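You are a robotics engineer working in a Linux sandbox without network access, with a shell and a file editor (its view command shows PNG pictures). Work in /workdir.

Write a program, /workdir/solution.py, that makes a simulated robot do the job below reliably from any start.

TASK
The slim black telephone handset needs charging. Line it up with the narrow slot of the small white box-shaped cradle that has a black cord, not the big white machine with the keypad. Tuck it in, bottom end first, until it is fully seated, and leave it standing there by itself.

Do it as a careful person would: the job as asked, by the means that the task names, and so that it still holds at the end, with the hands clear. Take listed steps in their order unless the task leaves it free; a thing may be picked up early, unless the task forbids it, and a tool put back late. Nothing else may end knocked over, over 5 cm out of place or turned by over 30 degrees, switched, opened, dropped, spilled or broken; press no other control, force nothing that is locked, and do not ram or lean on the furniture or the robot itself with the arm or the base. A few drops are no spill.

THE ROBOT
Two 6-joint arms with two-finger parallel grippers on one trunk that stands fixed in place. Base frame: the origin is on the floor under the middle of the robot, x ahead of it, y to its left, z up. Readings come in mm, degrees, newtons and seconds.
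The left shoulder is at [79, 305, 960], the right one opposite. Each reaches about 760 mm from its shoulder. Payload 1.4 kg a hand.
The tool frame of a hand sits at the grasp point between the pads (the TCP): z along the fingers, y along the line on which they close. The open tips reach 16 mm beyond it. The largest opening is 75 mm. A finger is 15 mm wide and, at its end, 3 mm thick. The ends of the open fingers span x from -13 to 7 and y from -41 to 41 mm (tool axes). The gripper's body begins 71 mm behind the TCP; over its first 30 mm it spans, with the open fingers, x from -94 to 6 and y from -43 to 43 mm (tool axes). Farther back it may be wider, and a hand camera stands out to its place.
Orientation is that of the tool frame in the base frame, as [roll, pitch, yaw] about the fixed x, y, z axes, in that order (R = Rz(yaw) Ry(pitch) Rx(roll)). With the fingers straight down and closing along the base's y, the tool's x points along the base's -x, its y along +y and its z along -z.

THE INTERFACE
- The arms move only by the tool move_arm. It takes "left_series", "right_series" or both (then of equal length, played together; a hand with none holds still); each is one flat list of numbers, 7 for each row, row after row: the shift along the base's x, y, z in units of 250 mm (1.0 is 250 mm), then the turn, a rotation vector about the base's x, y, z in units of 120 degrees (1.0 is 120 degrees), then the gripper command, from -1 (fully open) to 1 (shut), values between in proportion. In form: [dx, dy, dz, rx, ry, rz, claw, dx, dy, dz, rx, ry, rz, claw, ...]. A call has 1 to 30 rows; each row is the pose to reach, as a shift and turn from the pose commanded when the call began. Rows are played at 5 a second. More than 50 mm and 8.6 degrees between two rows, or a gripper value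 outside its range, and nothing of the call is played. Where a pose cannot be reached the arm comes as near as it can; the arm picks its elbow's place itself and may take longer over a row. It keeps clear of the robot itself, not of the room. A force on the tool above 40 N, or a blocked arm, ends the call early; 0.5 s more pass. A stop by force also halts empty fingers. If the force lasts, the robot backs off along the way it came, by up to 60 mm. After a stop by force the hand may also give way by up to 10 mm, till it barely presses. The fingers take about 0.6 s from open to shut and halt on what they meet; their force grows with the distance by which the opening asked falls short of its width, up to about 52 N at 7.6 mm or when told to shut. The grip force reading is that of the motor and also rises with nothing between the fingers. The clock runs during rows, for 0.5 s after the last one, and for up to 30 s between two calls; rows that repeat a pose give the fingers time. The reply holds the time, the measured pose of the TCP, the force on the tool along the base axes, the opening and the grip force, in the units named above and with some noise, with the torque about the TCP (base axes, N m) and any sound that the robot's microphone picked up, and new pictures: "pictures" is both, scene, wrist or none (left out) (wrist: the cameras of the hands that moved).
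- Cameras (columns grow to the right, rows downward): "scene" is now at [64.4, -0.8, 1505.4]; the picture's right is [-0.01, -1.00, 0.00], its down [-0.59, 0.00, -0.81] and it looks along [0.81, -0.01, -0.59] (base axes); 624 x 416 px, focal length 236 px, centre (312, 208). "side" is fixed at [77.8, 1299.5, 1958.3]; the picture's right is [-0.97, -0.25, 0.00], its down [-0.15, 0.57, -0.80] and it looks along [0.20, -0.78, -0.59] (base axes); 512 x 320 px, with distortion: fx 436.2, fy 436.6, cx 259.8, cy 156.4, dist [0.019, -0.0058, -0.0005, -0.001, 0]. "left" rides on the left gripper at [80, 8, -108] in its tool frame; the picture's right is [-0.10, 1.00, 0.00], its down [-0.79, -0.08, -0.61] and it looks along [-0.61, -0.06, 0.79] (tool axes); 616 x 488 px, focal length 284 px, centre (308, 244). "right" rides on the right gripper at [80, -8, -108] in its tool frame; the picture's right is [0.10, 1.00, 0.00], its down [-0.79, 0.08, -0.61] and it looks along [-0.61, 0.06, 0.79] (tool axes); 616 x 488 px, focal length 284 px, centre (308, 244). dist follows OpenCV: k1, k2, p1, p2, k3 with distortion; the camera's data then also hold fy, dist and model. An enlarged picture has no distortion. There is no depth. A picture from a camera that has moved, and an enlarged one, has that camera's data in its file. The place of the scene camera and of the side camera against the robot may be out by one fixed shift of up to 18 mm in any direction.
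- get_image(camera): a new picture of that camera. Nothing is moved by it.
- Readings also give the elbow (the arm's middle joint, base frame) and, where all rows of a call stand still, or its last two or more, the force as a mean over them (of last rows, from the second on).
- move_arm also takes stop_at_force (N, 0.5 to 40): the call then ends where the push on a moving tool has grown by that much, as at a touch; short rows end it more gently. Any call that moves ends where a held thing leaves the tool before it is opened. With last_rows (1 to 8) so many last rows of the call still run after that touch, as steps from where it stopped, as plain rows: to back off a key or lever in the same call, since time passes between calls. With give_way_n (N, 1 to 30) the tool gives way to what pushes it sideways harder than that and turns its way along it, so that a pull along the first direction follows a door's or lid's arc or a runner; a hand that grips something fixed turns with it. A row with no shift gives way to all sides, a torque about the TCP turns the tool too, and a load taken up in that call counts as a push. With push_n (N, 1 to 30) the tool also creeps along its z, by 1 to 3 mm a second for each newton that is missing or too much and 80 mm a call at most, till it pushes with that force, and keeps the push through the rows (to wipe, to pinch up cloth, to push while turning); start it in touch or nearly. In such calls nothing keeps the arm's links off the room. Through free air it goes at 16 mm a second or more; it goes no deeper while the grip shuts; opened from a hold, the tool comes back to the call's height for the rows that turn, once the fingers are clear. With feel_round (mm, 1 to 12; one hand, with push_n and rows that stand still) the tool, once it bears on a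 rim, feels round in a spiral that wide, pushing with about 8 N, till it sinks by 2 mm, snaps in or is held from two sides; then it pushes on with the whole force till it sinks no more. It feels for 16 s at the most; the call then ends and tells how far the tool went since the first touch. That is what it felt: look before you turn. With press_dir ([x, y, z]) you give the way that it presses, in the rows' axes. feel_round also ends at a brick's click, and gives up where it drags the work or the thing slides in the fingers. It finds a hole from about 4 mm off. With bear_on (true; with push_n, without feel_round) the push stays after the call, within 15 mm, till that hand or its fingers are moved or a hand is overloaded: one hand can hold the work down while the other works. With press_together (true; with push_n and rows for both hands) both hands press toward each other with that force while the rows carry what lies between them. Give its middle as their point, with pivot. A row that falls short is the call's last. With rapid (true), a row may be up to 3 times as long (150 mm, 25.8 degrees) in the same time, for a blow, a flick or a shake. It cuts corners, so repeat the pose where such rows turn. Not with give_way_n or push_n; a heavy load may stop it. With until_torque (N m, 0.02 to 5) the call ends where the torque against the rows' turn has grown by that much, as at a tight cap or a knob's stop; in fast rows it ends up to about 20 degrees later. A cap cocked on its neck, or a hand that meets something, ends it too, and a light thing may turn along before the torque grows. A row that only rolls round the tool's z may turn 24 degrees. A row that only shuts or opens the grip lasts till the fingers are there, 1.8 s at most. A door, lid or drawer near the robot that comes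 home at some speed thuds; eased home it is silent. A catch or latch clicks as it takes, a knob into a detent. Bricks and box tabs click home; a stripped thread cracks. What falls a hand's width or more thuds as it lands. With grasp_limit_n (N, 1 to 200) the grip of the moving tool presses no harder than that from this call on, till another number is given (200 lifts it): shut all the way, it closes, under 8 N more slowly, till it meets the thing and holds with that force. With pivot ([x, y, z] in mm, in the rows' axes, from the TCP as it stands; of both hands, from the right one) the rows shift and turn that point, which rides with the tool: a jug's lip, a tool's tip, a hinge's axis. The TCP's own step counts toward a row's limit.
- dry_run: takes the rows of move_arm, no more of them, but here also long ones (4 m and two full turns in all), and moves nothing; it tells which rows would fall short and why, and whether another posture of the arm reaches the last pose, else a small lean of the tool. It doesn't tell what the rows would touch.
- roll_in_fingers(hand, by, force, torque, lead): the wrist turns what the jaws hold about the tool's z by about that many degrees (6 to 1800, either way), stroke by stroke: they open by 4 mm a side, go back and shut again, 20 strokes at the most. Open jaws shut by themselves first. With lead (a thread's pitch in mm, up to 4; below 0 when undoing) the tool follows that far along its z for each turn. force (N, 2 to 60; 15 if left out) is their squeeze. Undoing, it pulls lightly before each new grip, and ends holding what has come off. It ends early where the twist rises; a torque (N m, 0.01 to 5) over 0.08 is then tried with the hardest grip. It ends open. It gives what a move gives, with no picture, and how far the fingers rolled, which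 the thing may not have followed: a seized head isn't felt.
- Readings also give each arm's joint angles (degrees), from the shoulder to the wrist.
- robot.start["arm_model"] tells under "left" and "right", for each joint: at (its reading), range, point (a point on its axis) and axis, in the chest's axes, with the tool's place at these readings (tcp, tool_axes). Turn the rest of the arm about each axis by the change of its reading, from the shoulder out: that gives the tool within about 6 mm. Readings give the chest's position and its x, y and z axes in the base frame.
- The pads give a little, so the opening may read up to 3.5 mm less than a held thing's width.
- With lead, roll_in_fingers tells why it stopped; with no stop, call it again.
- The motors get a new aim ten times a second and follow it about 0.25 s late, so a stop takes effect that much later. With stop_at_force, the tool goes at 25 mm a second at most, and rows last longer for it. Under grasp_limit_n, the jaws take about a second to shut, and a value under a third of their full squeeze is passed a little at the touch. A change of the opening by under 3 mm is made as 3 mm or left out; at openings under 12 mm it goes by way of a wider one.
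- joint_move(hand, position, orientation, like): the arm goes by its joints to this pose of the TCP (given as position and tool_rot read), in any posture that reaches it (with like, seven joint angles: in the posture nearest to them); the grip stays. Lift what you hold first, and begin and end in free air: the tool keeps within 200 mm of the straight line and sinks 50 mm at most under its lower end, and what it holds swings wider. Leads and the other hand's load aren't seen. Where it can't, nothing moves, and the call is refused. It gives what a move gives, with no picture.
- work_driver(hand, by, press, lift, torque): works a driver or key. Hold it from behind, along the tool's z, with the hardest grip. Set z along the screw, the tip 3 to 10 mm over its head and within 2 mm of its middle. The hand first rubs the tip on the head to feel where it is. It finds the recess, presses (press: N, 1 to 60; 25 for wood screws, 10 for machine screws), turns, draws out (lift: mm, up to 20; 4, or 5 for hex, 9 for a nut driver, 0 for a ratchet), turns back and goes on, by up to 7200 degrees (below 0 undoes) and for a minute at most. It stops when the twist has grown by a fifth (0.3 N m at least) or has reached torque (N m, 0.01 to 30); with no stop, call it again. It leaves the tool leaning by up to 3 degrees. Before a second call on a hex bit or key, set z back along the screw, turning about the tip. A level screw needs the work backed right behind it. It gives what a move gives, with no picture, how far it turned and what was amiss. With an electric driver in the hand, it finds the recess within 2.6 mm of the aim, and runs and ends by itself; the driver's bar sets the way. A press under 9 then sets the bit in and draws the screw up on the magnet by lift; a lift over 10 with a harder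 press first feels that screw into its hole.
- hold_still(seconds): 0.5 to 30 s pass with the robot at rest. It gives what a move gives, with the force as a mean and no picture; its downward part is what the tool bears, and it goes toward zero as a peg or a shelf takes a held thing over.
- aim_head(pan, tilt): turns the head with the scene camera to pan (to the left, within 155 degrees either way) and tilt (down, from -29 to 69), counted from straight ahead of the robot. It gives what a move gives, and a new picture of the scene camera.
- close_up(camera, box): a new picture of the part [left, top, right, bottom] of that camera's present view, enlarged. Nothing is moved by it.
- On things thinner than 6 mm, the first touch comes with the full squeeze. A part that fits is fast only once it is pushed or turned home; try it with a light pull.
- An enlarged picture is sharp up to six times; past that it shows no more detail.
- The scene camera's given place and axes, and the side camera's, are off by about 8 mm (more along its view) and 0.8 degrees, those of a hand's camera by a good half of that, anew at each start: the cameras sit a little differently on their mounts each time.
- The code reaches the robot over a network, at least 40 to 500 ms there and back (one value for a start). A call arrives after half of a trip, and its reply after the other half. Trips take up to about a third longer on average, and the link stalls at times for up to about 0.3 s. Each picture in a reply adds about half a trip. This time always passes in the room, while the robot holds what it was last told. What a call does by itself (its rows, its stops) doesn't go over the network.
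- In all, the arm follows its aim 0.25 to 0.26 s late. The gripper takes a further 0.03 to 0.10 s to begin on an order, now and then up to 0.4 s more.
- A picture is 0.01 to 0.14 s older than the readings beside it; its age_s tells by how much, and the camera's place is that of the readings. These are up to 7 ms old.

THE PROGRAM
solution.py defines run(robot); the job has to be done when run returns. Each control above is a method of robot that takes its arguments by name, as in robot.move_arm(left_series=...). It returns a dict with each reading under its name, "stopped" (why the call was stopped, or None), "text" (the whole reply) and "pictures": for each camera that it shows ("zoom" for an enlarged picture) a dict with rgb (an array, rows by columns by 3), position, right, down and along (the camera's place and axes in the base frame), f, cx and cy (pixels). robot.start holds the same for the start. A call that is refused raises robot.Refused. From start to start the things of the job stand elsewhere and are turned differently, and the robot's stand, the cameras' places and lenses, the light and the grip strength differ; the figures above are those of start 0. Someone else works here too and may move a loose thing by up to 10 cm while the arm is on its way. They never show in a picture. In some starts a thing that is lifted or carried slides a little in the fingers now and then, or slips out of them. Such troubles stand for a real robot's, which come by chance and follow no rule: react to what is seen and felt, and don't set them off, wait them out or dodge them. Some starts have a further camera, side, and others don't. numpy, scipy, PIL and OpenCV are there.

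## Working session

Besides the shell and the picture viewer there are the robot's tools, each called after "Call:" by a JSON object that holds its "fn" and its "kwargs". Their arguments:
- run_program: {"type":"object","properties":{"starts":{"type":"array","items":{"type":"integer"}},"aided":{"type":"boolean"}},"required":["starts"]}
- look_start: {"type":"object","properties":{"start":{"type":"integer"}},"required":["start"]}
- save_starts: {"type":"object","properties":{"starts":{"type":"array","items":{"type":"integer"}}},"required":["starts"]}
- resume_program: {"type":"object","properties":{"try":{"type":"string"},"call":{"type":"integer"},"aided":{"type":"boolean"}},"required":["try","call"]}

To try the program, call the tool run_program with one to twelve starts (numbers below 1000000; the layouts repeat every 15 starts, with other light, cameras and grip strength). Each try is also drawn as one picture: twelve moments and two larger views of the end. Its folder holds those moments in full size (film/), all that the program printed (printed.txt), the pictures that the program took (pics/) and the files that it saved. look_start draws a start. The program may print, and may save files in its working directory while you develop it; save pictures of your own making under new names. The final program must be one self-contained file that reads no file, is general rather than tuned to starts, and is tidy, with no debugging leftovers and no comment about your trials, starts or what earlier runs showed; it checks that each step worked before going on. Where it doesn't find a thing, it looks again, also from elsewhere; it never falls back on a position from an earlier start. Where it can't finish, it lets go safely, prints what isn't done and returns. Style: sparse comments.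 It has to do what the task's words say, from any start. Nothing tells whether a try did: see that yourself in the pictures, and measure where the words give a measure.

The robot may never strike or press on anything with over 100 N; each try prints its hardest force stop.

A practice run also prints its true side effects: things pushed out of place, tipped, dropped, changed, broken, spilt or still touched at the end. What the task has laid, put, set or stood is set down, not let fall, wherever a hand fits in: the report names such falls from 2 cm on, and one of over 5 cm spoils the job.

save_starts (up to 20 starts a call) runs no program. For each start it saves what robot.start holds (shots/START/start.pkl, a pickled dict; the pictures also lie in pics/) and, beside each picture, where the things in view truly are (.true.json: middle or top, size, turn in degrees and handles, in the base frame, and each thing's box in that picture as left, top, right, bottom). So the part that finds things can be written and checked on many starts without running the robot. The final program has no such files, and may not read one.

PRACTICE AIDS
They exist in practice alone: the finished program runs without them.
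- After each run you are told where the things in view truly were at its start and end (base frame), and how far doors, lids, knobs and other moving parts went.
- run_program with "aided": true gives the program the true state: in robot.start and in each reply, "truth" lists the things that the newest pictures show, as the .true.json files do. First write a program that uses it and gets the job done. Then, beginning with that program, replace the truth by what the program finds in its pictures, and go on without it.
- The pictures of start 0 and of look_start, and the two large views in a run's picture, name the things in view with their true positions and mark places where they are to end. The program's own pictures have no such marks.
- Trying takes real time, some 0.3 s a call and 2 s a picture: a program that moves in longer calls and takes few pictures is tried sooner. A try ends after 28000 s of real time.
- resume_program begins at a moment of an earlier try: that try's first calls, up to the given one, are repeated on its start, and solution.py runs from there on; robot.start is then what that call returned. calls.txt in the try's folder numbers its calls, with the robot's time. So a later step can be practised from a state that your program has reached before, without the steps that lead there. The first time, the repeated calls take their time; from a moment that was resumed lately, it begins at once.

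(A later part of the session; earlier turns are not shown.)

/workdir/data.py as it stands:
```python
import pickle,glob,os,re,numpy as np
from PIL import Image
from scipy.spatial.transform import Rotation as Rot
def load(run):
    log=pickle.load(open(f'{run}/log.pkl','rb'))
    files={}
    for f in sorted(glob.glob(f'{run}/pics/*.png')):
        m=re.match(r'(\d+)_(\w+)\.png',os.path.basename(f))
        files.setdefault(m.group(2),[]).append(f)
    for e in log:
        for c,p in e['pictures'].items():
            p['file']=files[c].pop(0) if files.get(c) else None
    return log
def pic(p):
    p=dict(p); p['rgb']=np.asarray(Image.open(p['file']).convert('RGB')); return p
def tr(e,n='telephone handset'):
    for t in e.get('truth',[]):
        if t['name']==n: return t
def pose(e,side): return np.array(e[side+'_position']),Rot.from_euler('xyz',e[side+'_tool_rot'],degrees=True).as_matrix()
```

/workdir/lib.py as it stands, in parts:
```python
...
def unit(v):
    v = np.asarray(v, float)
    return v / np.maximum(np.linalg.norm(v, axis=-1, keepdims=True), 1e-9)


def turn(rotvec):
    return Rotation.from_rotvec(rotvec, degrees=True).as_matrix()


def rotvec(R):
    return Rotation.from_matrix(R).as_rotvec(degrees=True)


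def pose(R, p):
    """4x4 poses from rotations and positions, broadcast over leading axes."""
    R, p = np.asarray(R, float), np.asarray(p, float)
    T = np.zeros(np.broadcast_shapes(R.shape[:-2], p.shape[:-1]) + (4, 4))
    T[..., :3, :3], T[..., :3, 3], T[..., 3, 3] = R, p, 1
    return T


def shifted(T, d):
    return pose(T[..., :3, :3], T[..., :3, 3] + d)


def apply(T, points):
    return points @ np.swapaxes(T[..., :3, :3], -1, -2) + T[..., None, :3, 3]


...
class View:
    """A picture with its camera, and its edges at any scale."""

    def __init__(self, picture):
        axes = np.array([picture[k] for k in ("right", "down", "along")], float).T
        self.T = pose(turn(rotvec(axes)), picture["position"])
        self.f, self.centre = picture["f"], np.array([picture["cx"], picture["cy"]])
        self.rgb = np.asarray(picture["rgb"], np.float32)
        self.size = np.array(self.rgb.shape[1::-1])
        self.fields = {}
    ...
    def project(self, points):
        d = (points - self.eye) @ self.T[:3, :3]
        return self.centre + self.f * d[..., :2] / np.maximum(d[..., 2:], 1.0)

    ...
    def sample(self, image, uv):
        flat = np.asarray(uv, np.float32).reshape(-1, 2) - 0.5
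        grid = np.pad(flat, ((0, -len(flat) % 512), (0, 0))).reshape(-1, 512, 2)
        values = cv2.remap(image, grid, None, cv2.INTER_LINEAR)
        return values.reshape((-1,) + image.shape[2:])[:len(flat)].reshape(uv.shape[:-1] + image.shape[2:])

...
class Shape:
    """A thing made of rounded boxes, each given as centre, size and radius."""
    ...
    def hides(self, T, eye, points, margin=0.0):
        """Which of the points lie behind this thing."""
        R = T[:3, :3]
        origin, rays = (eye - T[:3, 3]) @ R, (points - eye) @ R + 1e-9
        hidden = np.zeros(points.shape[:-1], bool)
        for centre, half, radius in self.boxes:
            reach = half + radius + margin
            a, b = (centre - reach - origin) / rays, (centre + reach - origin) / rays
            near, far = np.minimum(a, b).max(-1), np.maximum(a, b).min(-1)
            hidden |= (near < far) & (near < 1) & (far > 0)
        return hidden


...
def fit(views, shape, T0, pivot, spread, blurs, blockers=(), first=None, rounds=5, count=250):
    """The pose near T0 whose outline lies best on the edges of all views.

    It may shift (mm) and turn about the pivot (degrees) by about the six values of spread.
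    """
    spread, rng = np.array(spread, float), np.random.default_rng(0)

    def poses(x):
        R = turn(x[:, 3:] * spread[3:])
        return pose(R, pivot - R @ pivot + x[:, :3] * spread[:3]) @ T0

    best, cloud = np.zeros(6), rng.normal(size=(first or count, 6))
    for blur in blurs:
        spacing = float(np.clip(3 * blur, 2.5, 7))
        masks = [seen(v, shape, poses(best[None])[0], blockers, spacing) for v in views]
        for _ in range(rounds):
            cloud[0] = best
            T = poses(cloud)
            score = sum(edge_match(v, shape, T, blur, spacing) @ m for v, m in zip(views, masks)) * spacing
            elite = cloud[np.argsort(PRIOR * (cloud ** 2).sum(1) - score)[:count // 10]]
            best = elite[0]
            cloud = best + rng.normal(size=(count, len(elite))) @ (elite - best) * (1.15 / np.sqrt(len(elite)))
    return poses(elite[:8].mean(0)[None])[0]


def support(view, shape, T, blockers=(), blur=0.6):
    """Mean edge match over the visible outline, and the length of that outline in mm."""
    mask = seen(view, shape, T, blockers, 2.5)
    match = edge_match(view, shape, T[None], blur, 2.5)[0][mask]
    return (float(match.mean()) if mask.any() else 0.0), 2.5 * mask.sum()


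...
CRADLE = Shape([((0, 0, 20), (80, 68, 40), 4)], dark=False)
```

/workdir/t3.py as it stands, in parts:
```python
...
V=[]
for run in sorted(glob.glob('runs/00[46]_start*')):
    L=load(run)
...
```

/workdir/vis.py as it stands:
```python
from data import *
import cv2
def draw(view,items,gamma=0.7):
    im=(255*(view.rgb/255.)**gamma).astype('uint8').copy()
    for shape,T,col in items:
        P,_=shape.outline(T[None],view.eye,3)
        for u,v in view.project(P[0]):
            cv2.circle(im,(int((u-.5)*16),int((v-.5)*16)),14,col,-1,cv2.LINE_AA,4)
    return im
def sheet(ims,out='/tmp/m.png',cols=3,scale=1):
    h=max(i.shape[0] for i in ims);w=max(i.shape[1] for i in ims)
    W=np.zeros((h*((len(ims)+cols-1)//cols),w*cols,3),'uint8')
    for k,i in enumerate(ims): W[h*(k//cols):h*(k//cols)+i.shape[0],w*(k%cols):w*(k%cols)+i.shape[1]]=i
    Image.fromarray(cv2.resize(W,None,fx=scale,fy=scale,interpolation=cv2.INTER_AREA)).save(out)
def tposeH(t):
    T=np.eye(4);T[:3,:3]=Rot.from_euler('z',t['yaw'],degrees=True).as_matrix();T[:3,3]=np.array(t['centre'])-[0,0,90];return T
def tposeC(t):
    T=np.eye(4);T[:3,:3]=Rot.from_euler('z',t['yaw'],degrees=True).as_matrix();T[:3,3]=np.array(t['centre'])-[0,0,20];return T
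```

View /tmp/m.png

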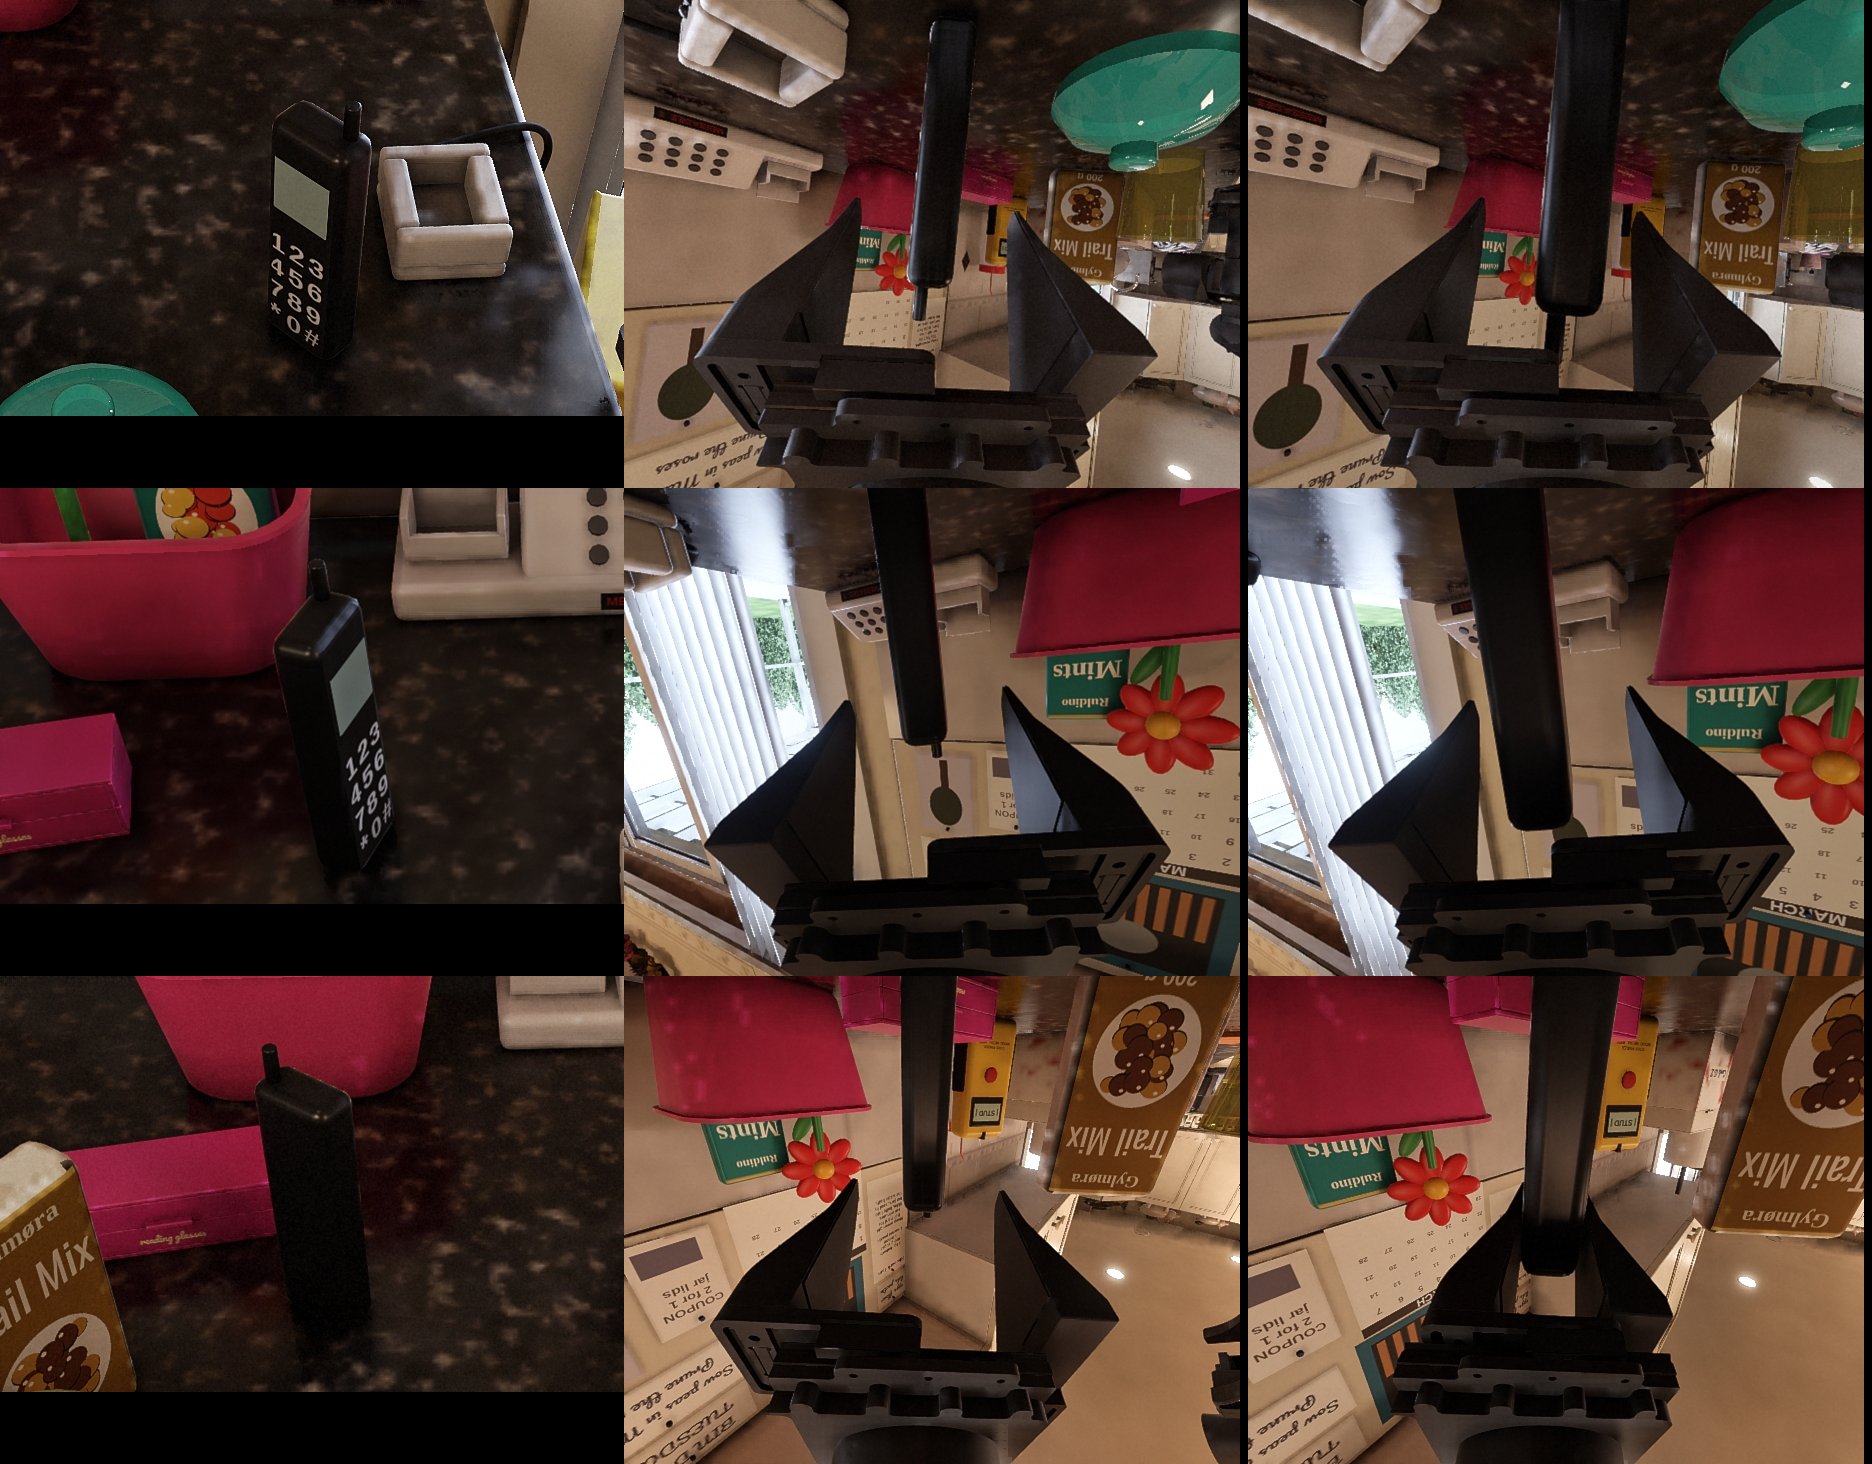

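View /workdir/runs/004_start0/film.png

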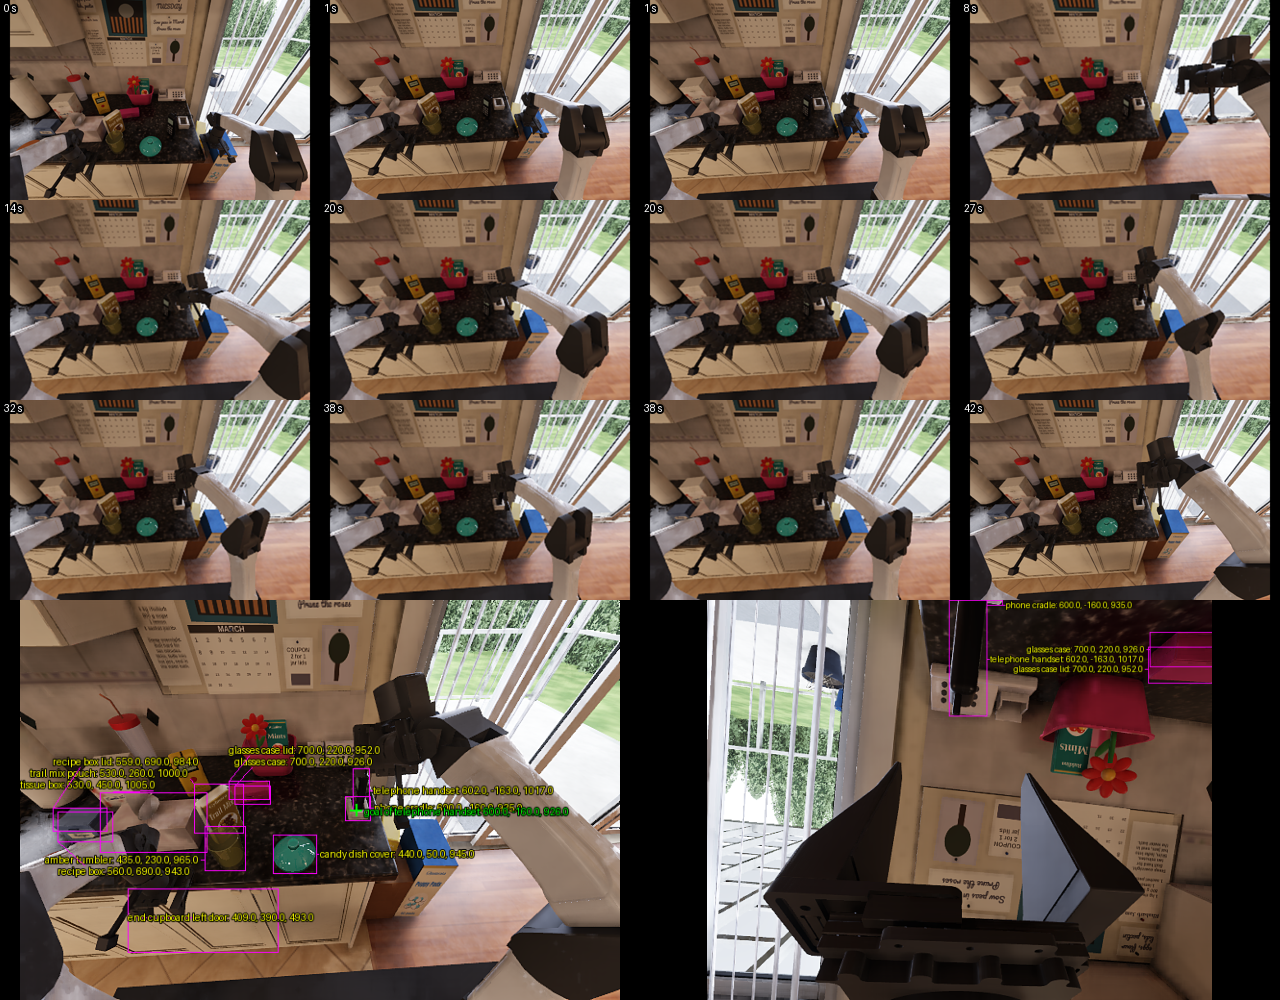

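```bash
cd /workdir && cat > /tmp/a.py <<'E'
import sys; sys.path.insert(0,'/workdir')
from vis import *
s=pickle.load(open('shots/0/start.pkl','rb'))
np.set_printoptions(suppress=True,precision=2,linewidth=150)
for k,v in s['arm_model']['right'].items(): print(k,v)
print([k for k in s])
for run in sorted(glob.glob('runs/00[346]_start*')):
    L=load(run)
    print(run,[(i,e['call'][:4],list(e['pictures'])[0][:2]) for i,e in enumerate(L) if e['pictures'] and i>5])
    print('   ',tr(L[5])['centre'],tr(L[5])['yaw'],tr(L[4],'phone cradle')['centre'])
E
python3 /tmp/a.py; cat runs/004_start0/calls.txt | head -50
```

```text
at [-0.23, 26.51, 0.0, 93.25, 59.64, 89.86, -0.22]
range [[-148.0, 173.0], [-88.0, 118.0], [0.0, 0.0], [2.0, 175.0], [-88.0, 88.0], [2.0, 178.0], [-118.0, 118.0]]
point [[60.0, -300.0, -40.9], [80.0, -300.1, 0.0], [80.0, -300.1, 0.0], [197.8, -300.5, 236.2], [440.3, -301.5, 166.7], [480.6, -301.7, 93.2], [441.4, -301.5, 57.4]]
axis [[0.0, 0.0, 1.0], [0.0041, 1.0, 0.0], [0.0, 0.0, 0.0], [0.0041, 1.0, 0.0], [0.0041, 1.0, 0.0], [-0.9999, 0.0041, -0.0105], [0.0105, 0.0023, -0.9999]]
slides [False, False, False, False, False, False, False]
tcp [398.8, -301.2, -74.0]
tool_axes [[-0.9999, 0.0003, -0.0105], [0.0003, 1.0, 0.0023], [0.0105, 0.0023, -0.9999]]
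['stopped', 'text', 'clock', 'left_position', 'left_tool_rot', 'left_contact_force', 'left_moment', 'left_grip_width', 'left_grasp_force', 'left_joint angles', 'left_elbow', 'right_position', 'right_tool_rot', 'right_contact_force', 'right_moment', 'right_grip_width', 'right_grasp_force', 'right_joint angles', 'right_elbow', 'chest position', 'chest axes', 'head pan, tilt', 'pictures', 'arm_model']
1 1.2 s aim_head
2 1.6 s close_up
3 2.0 s close_up
4 2.3 s close_up
5 2.7 s close_up
6 5.5 s move_arm
7 8.5 s move_arm
8 11.0 s move_arm
9 12.2 s move_arm
10 12.5 s close_up
11 14.2 s move_arm
12 15.3 s move_arm
13 16.8 s move_arm
14 17.8 s move_arm
15 20.4 s move_arm
16 20.8 s close_up
17 22.7 s move_arm
18 23.1 s close_up
19 26.5 s move_arm
20 27.5 s move_arm
21 27.8 s close_up
22 28.9 s move_arm
23 29.1 s close_up
24 30.2 s move_arm
25 30.4 s close_up
26 32.3 s move_arm
27 34.0 s move_arm
28 35.8 s move_arm
29 36.0 s close_up
30 38.5 s move_arm
31 40.0 s move_arm
32 41.9 s move_arm
33 42.2 s close_upTraceback (most recent call last):
  File "/tmp/a.py", line 8, in <module>
    L=load(run)
  File "/workdir/data.py", line 11, in load
    for c,p in e['pictures'].items():
               ~^^^^^^^^^^^^
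KeyError: 'pictures'
```

```bash
cd /workdir && cat > /tmp/a.py <<'E'
import sys; sys.path.insert(0,'/workdir')
from vis import *
from lib import *
ims=[]
for run in sorted(glob.glob('runs/00[46]_start*')):
    L=load(run)
    print(run,[(i,e['call'][:1],list(e['pictures'])[0][:1]) for i,e in enumerate(L) if e['pictures'] and i>5].__repr__().replace("'","").replace(', ',' '))
    im=pic(L[5]['pictures']['zoom'])['rgb']
    ims.append((255*(im/255.)**.55).astype('uint8')[40:390,180:440])
sheet(ims,cols=7)
E
python3 /tmp/a.py
```

```text
runs/004_start0 [(9 m r) (10 c z) (11 m r) (14 m r) (15 m r) (16 c z) (17 m r) (18 c z) (20 m r) (21 c z) (23 c z) (25 c z) (29 c z) (30 m r) (31 m r) (33 c z)]
runs/004_start1 [(9 m l) (10 c z) (11 m l) (14 m l) (15 m l) (16 c z) (17 m l) (18 c z) (20 m l) (21 c z) (23 c z) (25 c z) (29 c z) (30 m l) (31 m l) (33 c z)]
runs/004_start2 [(9 m l) (10 c z) (11 m l) (14 m l) (15 m l) (16 c z) (17 m l) (18 c z) (20 m l) (21 c z) (23 c z) (25 c z) (29 c z) (30 m l) (31 m l) (33 c z)]
runs/004_start3 [(9 m r) (10 c z) (11 m r) (14 m r) (15 m r) (16 c z) (17 m r) (18 c z) (20 m r) (21 c z) (23 c z) (25 c z) (29 c z) (30 m r) (31 m r) (33 c z)]
runs/004_start5 [(9 m r) (10 c z) (11 m r) (14 m r) (15 m r) (16 c z) (17 m r) (18 c z) (20 m r) (21 c z) (23 c z) (25 c z) (29 c z) (30 m r) (31 m r) (33 c z)]
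runs/004_start6 [(9 m r) (10 c z) (11 m r) (14 m r) (15 m r) (16 c z) (17 m r) (18 c z) (20 m r) (21 c z) (23 c z) (25 c z) (29 c z) (30 m r) (31 m r) (33 c z)]
runs/006_start10 [(11 m r) (12 m r) (16 m r) (19 m r) (20 c z) (21 m l) (22 c z) (23 m l) (24 c z) (30 c z) (31 c z) (33 m r) (35 c z) (36 c z)]
runs/006_start11 [(11 m l) (12 m l) (16 m l) (19 m l) (20 c z) (21 m r) (22 c z) (23 m r) (24 c z) (30 c z) (31 c z) (33 m l) (35 c z) (36 c z)]
runs/006_start12 [(11 m r) (12 m r) (16 m r) (19 m r) (20 c z) (21 m l) (22 c z) (23 m l) (24 c z) (30 c z) (31 c z) (33 m r) (35 c z) (36 c z)]
runs/006_start13 [(11 m r) (12 m r) (16 m r) (19 m r) (20 c z) (21 m l) (22 c z) (23 m l) (24 c z) (30 c z) (31 c z) (33 m r) (35 c z) (36 c z)]
runs/006_start14 [(11 m r) (12 m r) (16 m r) (19 m r) (20 c z) (21 m l) (22 c z) (23 m l) (24 c z) (30 c z) (31 c z) (33 m r) (35 c z) (36 c z)]
runs/006_start7 [(11 m r) (12 m r) (16 m r) (19 m r) (20 c z) (21 m l) (22 c z) (23 m l) (24 c z) (30 c z) (31 c z) (33 m r) (35 c z) (36 c z)]
runs/006_start8 [(11 m l) (12 m l) (16 m l) (19 m l) (20 c z) (21 m r) (22 c z) (23 m r) (24 c z) (30 c z) (31 c z) (33 m l) (35 c z) (36 c z)]
runs/006_start9 [(11 m r) (12 m r) (16 m r) (19 m r) (20 c z) (21 m l) (22 c z) (23 m l) (24 c z) (30 c z) (31 c z) (33 m r) (35 c z) (36 c z)]
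```

View /tmp/m.png

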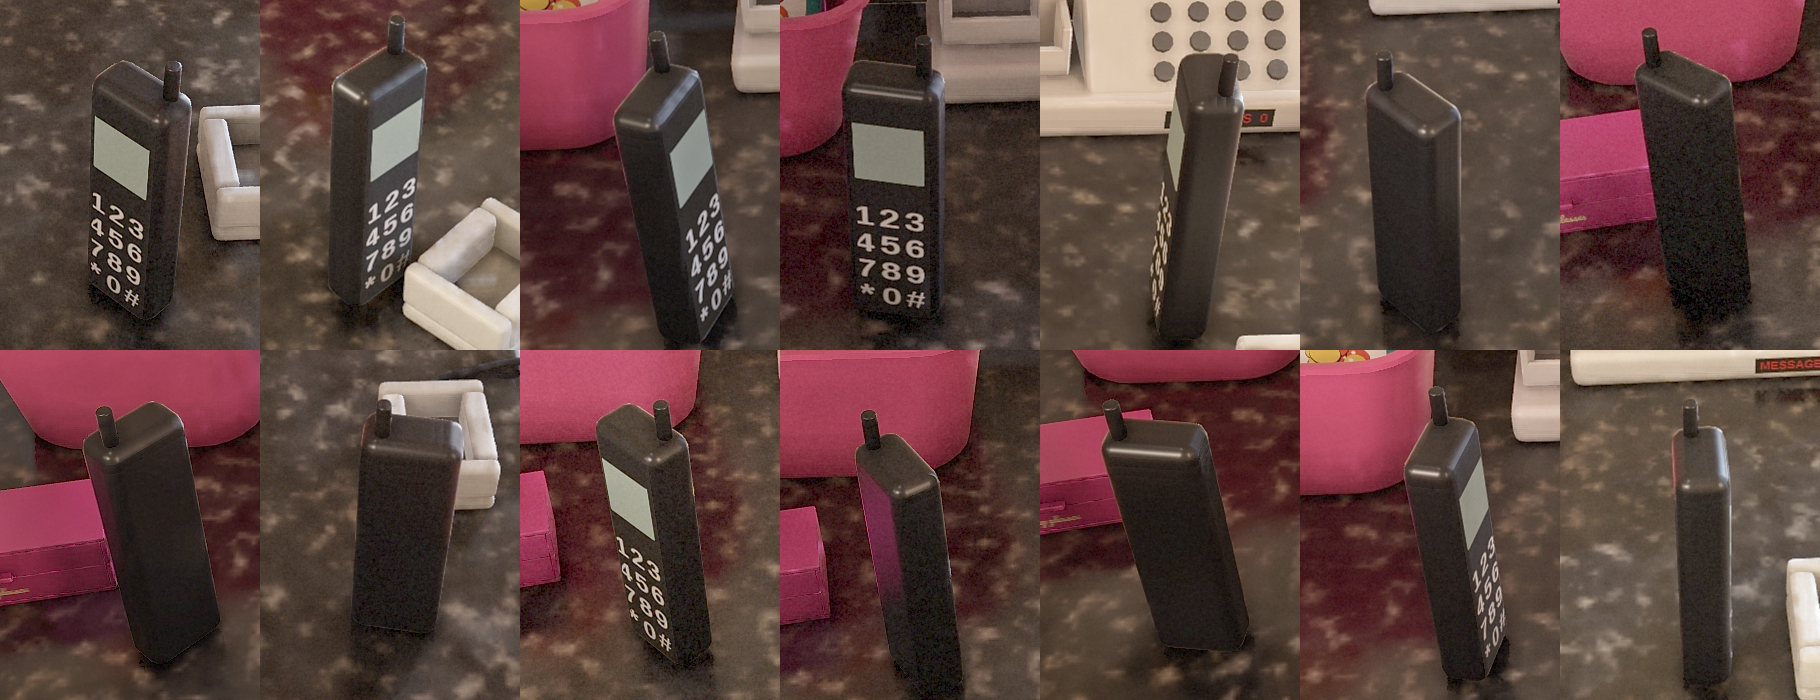

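```bash
cd /workdir && cat > /tmp/a.py <<'E'
import sys; sys.path.insert(0,'/workdir')
from vis import *
from lib import *
ims=[]
S=Shape([((0,0,80),(50,28,160),6),((16,6,170),(8,8,20),3.9)],True)
for run in ['runs/004_start0','runs/004_start1','runs/004_start2','runs/004_start3','runs/006_start13']:
    L=load(run)
    C=tposeC(tr(L[4],'phone cradle'));H=tposeH(tr(L[5]))
    v=View(pic(L[4]['pictures']['zoom']))
    Cf=fit([v],CRADLE,C,C[:3,3],[15,15,15,.5,.5,1],(3,1.5,.8,.5),first=3000)
    H=shifted(H,Cf[:3,3]-C[:3,3])
    v=View(pic(L[5]['pictures']['zoom']))
    H=fit([v],S,H,H[:3,3]+[0,0,100],[3,3,2,.3,.3,.3],(1,.5),first=2000)
    x,z=np.meshgrid(np.arange(-40,40,.25),np.arange(190,-10,-.25))
    im=v.sample(v.rgb,v.project(apply(H,np.stack([x,0*x-14,z],-1).reshape(-1,3))).reshape(x.shape+(2,)))
    im=(255*(im/255.)**.55).astype('uint8').copy()
    for zz in range(0,190,10): cv2.line(im,(0,(190-zz)*4),(20,(190-zz)*4),(0,255,0)); cv2.putText(im,str(zz),(22,(190-zz)*4+4),0,.4,(0,255,0))
    for xx in range(-30,31,10): cv2.line(im,((xx+40)*4,330),((xx+40)*4,350),(0,255,0))
    ims.append(im)
sheet(ims,cols=5)
E
python3 /tmp/a.py
```

```text
(no output)
```

View /tmp/m.png

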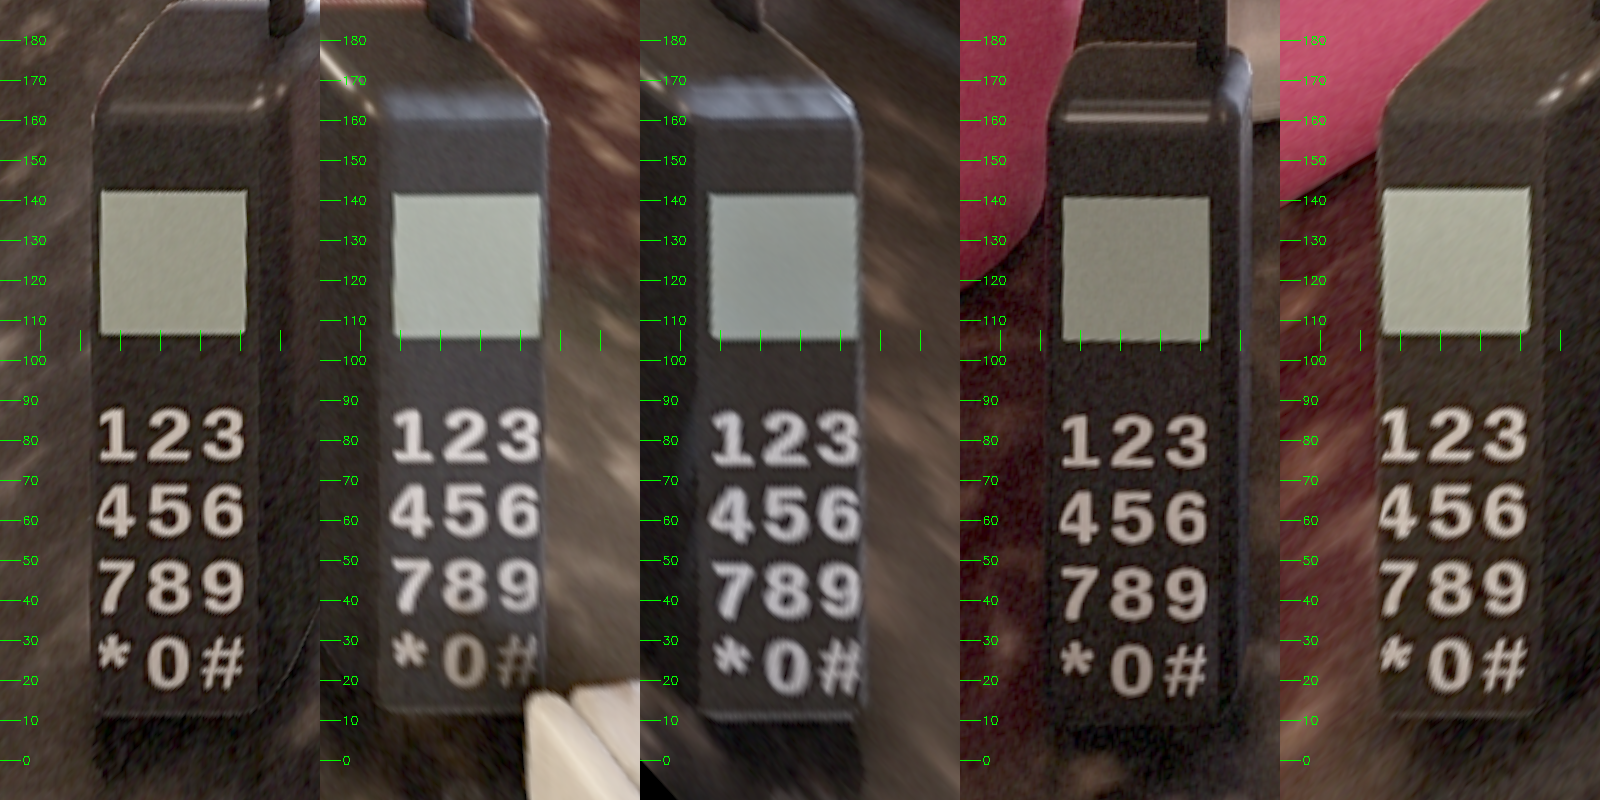

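```bash
cd /workdir && cat > src/c_vision.py <<'E'


class View:
    """A picture with its camera, and its edges at any scale."""

    def __init__(self, picture):
        axes = np.array([picture[k] for k in ("right", "down", "along")], float).T
        self.T = pose(turn(rotvec(axes)), picture["position"])
        self.f, self.centre = picture["f"], np.array([picture["cx"], picture["cy"]])
        self.rgb = np.asarray(picture["rgb"], np.float32)
        self.size = np.array(self.rgb.shape[1::-1])
        self.fields = {}

    @property
    def eye(self):
        return self.T[:3, 3]

    def project(self, points):
        d = (points - self.eye) @ self.T[:3, :3]
        return self.centre + self.f * d[..., :2] / np.maximum(d[..., 2:], 1.0)

    def scale(self, point):
        return self.f / max((point - self.eye) @ self.T[:3, 2], 50.0)

    def inside(self, uv, border=2):
        return ((uv > border) & (uv < self.size - border)).all(-1)

    def sample(self, image, uv):
        flat = np.asarray(uv, np.float32).reshape(-1, 2) - 0.5
        grid = np.pad(flat, ((0, -len(flat) % 512), (0, 0))).reshape(-1, 512, 2)
        values = cv2.remap(image, grid, None, cv2.INTER_LINEAR)
        return values.reshape((-1,) + image.shape[2:])[:len(flat)].reshape(uv.shape[:-1] + image.shape[2:])

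    def edges(self, blur):
        """Signed brightness steps and the doubled direction of colour edges, faint and strong alike."""
        blur = round(2 ** (round(3 * np.log2(max(blur, 0.8))) / 3), 2)
        if blur not in self.fields:
            tone = np.log(smooth(self.rgb, 0.6) + P['off'])
            step = np.dstack(np.gradient(smooth(tone.mean(2), blur))[::-1]) * blur
            step /= smooth(np.linalg.norm(step, axis=2), P['n1'] * blur)[..., None] + P['f1']
            fine = max(P['fine'] * blur, P['finemin'])
            gy, gx = np.gradient(smooth(tone, fine) * fine, axis=(0, 1))
            line = np.dstack([(gx * gx - gy * gy).mean(2), (2 * gx * gy).mean(2)])
            power = (gx * gx + gy * gy).mean(2)
            line /= (np.sqrt(power + P['f2'] ** 2) * np.sqrt(smooth(power, P['n2'] * fine) + P['f2'] ** 2))[..., None]
            self.fields[blur] = np.dstack([step, smooth(line, P['sm'] * blur)])
        return self.fields[blur]


def smooth(image, sigma):
    return cv2.GaussianBlur(image, (0, 0), sigma)


class Shape:
    """Rounded boxes, each with centre, size, radius and shade (-1: darker than its surround)."""

    def __init__(self, *boxes):
        self.boxes = [(np.array(c, float), np.array(s) / 2 - r, r, shade) for c, s, r, shade in boxes]

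    def outline(self, T, eye, spacing):
        """Silhouette points for each of the poses T, with outward normals, lengths as seen and shades."""
        local_eye = ((eye - T[:, :3, 3])[:, None] @ T[:, :3, :3])[:, 0]
        parts = []
        for (centre, half, radius, shade), k, side in itertools.product(self.boxes, range(3), (1, -1)):
            if not half[k]:
                continue
            across, count = [(k + 1) % 3, (k + 2) % 3], int(np.ceil(2 * half[k] / spacing))
            corner = 0
            for _ in range(3):
                v = (local_eye - centre)[:, across] - corner
                length = np.maximum(np.linalg.norm(v, axis=1, keepdims=True), radius + 1)
                n = unit(radius * v + side * np.sqrt(length ** 2 - radius ** 2) * v[:, ::-1] * [-1, 1])
                corner = np.sign(n) * half[across]
            part = np.zeros((len(T), count, 8), np.float32)
            part[..., across], part[..., np.add(across, 3)] = (corner + radius * n)[:, None], n[:, None]
            part[..., k] = ((np.arange(count) + 0.5) / count * 2 - 1) * half[k]
            part[..., :3] += centre
            sight = unit(local_eye - centre)
            weight = np.sqrt(1 - sight[:, k] ** 2) * (2 * half[k] + radius) / count
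            if not half.all():
                flat = np.argmin(half)
                weight *= np.clip(6 * sight[:, flat] * np.sign(centre[flat]) - 0.5, 0, 1)
            part[..., 6], part[..., 7] = weight[:, None], shade
            parts.append(part)
        parts = np.concatenate(parts, 1)
        return apply(T, parts[..., :3]), parts[..., 3:6] @ T[:, :3, :3].transpose(0, 2, 1), parts[..., 6], parts[..., 7]

    def hides(self, T, eye, points, margin=0.0):
        """Which of the points lie behind this thing."""
        R = T[:3, :3]
        origin, rays = (eye - T[:3, 3]) @ R, (points - eye) @ R + 1e-9
        hidden = np.zeros(points.shape[:-1], bool)
        for centre, half, radius, _ in self.boxes:
            reach = half + radius + margin
            a, b = (centre - reach - origin) / rays, (centre + reach - origin) / rays
            near, far = np.minimum(a, b).max(-1), np.maximum(a, b).min(-1)
            hidden |= (near < far) & (near < 1) & (far > 0)
        return hidden


def edge_match(view, shape, T, blur, spacing):
    """How well an edge of the picture lies under each outline point, and its weight; blur and spacing in mm."""
    points, normals, weight, shade = shape.outline(T, view.eye, spacing)
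    nx, ny = np.moveaxis(unit(normals @ view.T[:3, :2]), -1, 0)
    field = view.edges(blur * view.scale(T[:, :3, 3].mean(0)))
    gx, gy, c, s = np.moveaxis(view.sample(field, view.project(points)), -1, 0)
    step = -shade * (gx * nx + gy * ny) - np.abs(shade * (gx * ny - gy * nx))
    line = c * (nx * nx - ny * ny) + s * 2 * nx * ny
    return P['a'] * np.maximum(step, -0.2) + P['b'] * line, weight


def seen(view, shape, T, blockers, spacing):
    points = shape.outline(T[None], view.eye, spacing)[0][0]
    visible = view.inside(view.project(points))
    for other, place, margin in blockers:
        visible &= ~other.hides(place, view.eye, points, margin)
    return visible


def fit(views, shape, T0, pivot, spread, blurs, blockers=(), first=2000, rounds=5, count=200):
    """The pose near T0 whose outline lies best on the edges of all views.

    It may shift (mm) and turn about the pivot (degrees) by about the six values of spread.
    """
    spread, rng = np.array(spread, float), np.random.default_rng(0)

    def poses(x):
        R = turn(x[:, 3:] * spread[3:])
        return pose(R, pivot - R @ pivot + x[:, :3] * spread[:3]) @ T0

    best, cloud = np.zeros(6), rng.normal(size=(first, 6))
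    for blur in blurs:
        spacing = float(np.clip(3 * blur, 3, 8))
        masks = [seen(v, shape, poses(best[None])[0], blockers, spacing) for v in views]
        for _ in range(rounds):
            cloud[0] = best
            T = poses(cloud)
            score = sum(np.multiply(*edge_match(v, shape, T, blur, spacing)) @ m for v, m in zip(views, masks))
            elite = cloud[np.argsort(PRIOR * (cloud ** 2).sum(1) - score)[:count // 8]]
            best = elite[0]
            cloud = best + rng.normal(size=(count, len(elite))) @ (elite - best) * (1.15 / np.sqrt(len(elite)))
    return poses(elite[:8].mean(0)[None])[0]


def support(view, shape, T, blockers=(), blur=0.7):
    """Mean edge match over the visible outline, and the length of that outline in mm."""
    match, weight = edge_match(view, shape, T[None], blur, 3)
    weight = weight[0] * seen(view, shape, T, blockers, 3)
    return float(match[0] @ weight / (weight.sum() + 1)), float(weight.sum())


P = dict(off=10, n1=2, f1=0.02, fine=0.4, finemin=0.7, f2=0.012, n2=3, sm=0.7, a=0.5, b=1.0)
PRIOR = 1.5
HANDSET = Shape(((0, 0, 79), (50, 28, 158), 5, -1), ((16, 5, 170), (8, 8, 20), 2.5, -1), ((0, -14, 117), (36, 0, 36), 0, 1))
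CRADLE = Shape(((0, 0, 20), (80, 68, 40), 4, 0))
E
cat src/a_geom.py src/b_kin.py src/c_vision.py > lib.py
sed -i 's/P,_=shape.outline(T\[None\],view.eye,3)/P,_,W,_=shape.outline(T[None],view.eye,3)/; s/for u,v in view.project(P\[0\]):/for u,v in view.project(P[0][W[0]>0.3]):/' vis.py
cat > t4.py <<'E'
from vis import *
import lib,time
from lib import *
ims=[]
for run in sorted(glob.glob('runs/00[46]_start*')):
    L=load(run)
    C=tposeC(tr(L[4],'phone cradle'));H=tposeH(tr(L[5]))
    v=View(pic(L[4]['pictures']['zoom']))
    Cf=fit([v],CRADLE,C,C[:3,3],[15,15,15,.5,.5,1],(3,1.5,.8,.5),first=3000)
    H0=shifted(H,Cf[:3,3]-C[:3,3])
    v=View(pic(L[5]['pictures']['zoom']))
    t=time.time()
    Hf=fit([v],HANDSET,H0,H0[:3,3]+[0,0,100],[6,6,6,.6,.6,12],(2,1,.6),first=3000)
    print(run[-7:],(Cf-C)[:3,3].round(1),(Hf-H0)[:3,3].round(1),rotvec(Hf[:3,:3]@H[:3,:3].T).round(1),np.round(support(v,HANDSET,Hf),2),round(time.time()-t,2))
    ims.append(draw(v,[(HANDSET,Hf,(0,255,0))],.55)[40:390,180:440])
sheet(ims,cols=7)
E
python3 t4.py
```

```text
_start0 [-6.9  0.6 -3.2] [ 14.1  -2.1 -18.1] [ 0.4  2.  -0.4] [  0.97 497.56] 0.52
_start1 [ 9.  10.3 -7.5] [ 14.8  -2.7 -13.4] [0.5 0.9 5. ] [  0.89 498.35] 0.42
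_start2 [-14.7 -10.7  -4.8] [ 12.6   1.6 -11.1] [-0.2  0.9  5.4] [  1.02 496.13] 0.57
_start3 [-4.6  9.2 -5.3] [ 7.3  4.2 -5.1] [1.1 0.9 7.9] [  0.87 527.96] 0.44
_start5 [ -4.8 -10.1 -10.1] [12.2 -4.  -7.4] [ 0.1 -0.5 -5.3] [  1.13 399.35] 0.51
_start6 [-7.4 10.5 -9.5] [ 5.3  0.3 -9.1] [-0.2  0.6 -7.6] [  1.27 373.96] 0.56
start10 [ 7.2  1.  -9.9] [ 2.   0.1 -3.9] [ -0.3   0.3 -11.7] [  1.1  388.89] 0.39
start11 [  4.1  -6.7 -11.9] [ 9.9  2.  -8.9] [ 0.2  1.  15. ] [  1.15 392.04] 0.47
start12 [ 1.6 -6.4  0.9] [ 13.8  -2.3 -18.4] [ 0.4  0.2 -3. ] [  1.34 359.21] 0.46
start13 [ 7.8 -0.4 -8.7] [ 15.5   3.5 -18.4] [-1.   2.1 -2.9] [  1.01 497.13] 0.44
start14 [ -4.6   3.8 -25.1] [-8.8 -0.4  5.9] [-0.1  1.3 -6.3] [  1.09 378.7 ] 0.45
_start7 [ 0.8 -0.  -7.4] [ 0.8  0.7 -3. ] [ 0.4  1.  22.8] [  1.18 387.15] 0.47
_start8 [  9.4  -7.3 -26. ] [ 13.    2.4 -11.7] [0.3 1.9 2.6] [  1.04 493.25] 0.49
_start9 [ -0.9  -5.7 -22.2] [ 20.9  -0.1 -17.7] [-0.5 -0.3 -2.3] [  1.32 366.18] 0.46
```

View /tmp/m.png

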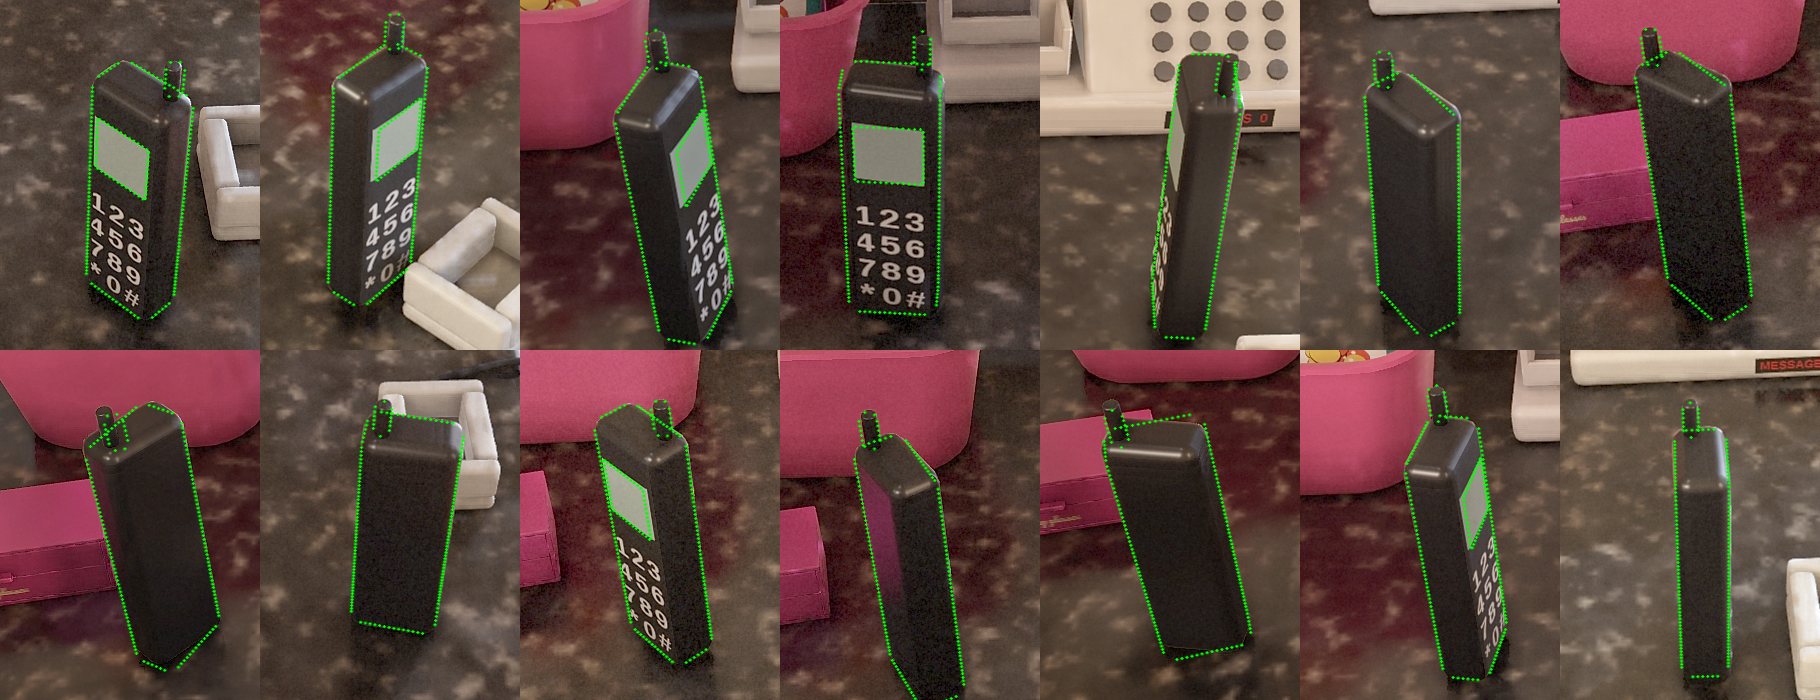

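```bash
cd /workdir && cat > t5.py <<'E'
from vis import *
import lib,time
from lib import *
from scipy.optimize import minimize
def mk(p):
    W,D,Hb,r,ax,ay,ra,top,sw,sh,sz,sy=p
    return Shape(((0,0,Hb/2),(W,D,Hb),r,-1),((ax,ay,(Hb+2+top)/2),(2*ra,2*ra,top-Hb-2),ra-1,-1),((0,sy,sz),(sw,0,sh),0,1))
V=[]
for run in sorted(glob.glob('runs/00[46]_start*')):
    L=load(run)
    C=tposeC(tr(L[4],'phone cradle'));H=tposeH(tr(L[5]))
    v=View(pic(L[4]['pictures']['zoom']))
    Cf=fit([v],CRADLE,C,C[:3,3],[15,15,15,.5,.5,1],(3,1.5,.8,.5),first=3000)
    H=shifted(H,Cf[:3,3]-C[:3,3])
    V.append([View(pic(L[5]['pictures']['zoom'])),H,H])
print(tr(L[5]))
p=np.array([48,26,158,5,16,5,4,180.,36,36,117,-13])
for it in range(5):
    S=mk(p)
    for v in V: v[2]=fit([v[0]],S,v[1],v[1][:3,3]+[0,0,100],[4,4,4,.4,.4,.4],(1.5,.8,.5),first=1000)
    def f(p,b=.5,V=V): 
        S=mk(p); return -np.mean([support(v[0],S,v[2],blur=b)[0] for v in V])
    for k in list(range(12))*2:
        d=np.arange(-1.5,1.6,.25); p=p+np.eye(12)[k]*d[np.argmin([f(p+np.eye(12)[k]*x) for x in d])]
    print(p.round(2),f(p),np.mean([(v[2]-v[1])[:3,3] for v in V],0).round(1))
S=mk(p)
sheet([draw(v[0],[(S,v[2],(0,255,0))],.55)[40:390,180:440] for v in V],cols=7)
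E
time python3 t5.py
```

```text
{'name': 'telephone handset', 'centre': [549.0, -25.0, 1005.0], 'size': [50.0, 28.0, 180.0], 'yaw': 1.0, 'tilt': 0, 'foot_top_z': [915.0, 1095.0]}
[ 48.    25.75 158.     5.    15.25   4.5    3.25 180.75  37.    36.5
 117.25 -13.  ] -1.319868023976687 [ 5.3  0.5 -4.8]
[ 48.    25.75 158.     5.    15.     4.5    3.25 180.75  37.75  36.75
 117.5  -13.  ] -1.3354924114630502 [ 4.   0.4 -3.4]
[ 48.    25.75 158.     5.    15.     4.5    3.25 180.75  37.75  36.75
 118.   -13.25] -1.346186303157326 [ 3.7  0.5 -3.4]
[ 48.    25.75 158.     5.    15.     4.5    3.25 180.75  37.75  36.75
 118.   -13.25] -1.3485129825456976 [ 3.9  0.5 -3.6]
[ 48.    25.75 158.     5.    15.     4.5    3.25 180.75  37.75  36.75
 118.   -13.25] -1.3485129825456976 [ 3.9  0.5 -3.6]
real	2m10.199s
user	2m9.003s
sys	0m0.730s
```

```bash
cd /workdir && cat > /tmp/a.py <<'E'
import sys; sys.path.insert(0,'/workdir')
from vis import *
from lib import *
ims=[]
for run in ['runs/006_start8','runs/006_start11','runs/006_start12','runs/006_start14']:
    L=load(run)
    for i in (20,22,24,36):
        im=pic(L[i]['pictures']['zoom'])['rgb']
        im=(255*(im/255.)**.7).astype('uint8')[:416,70:540]
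        ims.append(im)
sheet(ims,cols=4)
E
python3 /tmp/a.py
```

```text
(no output)
```

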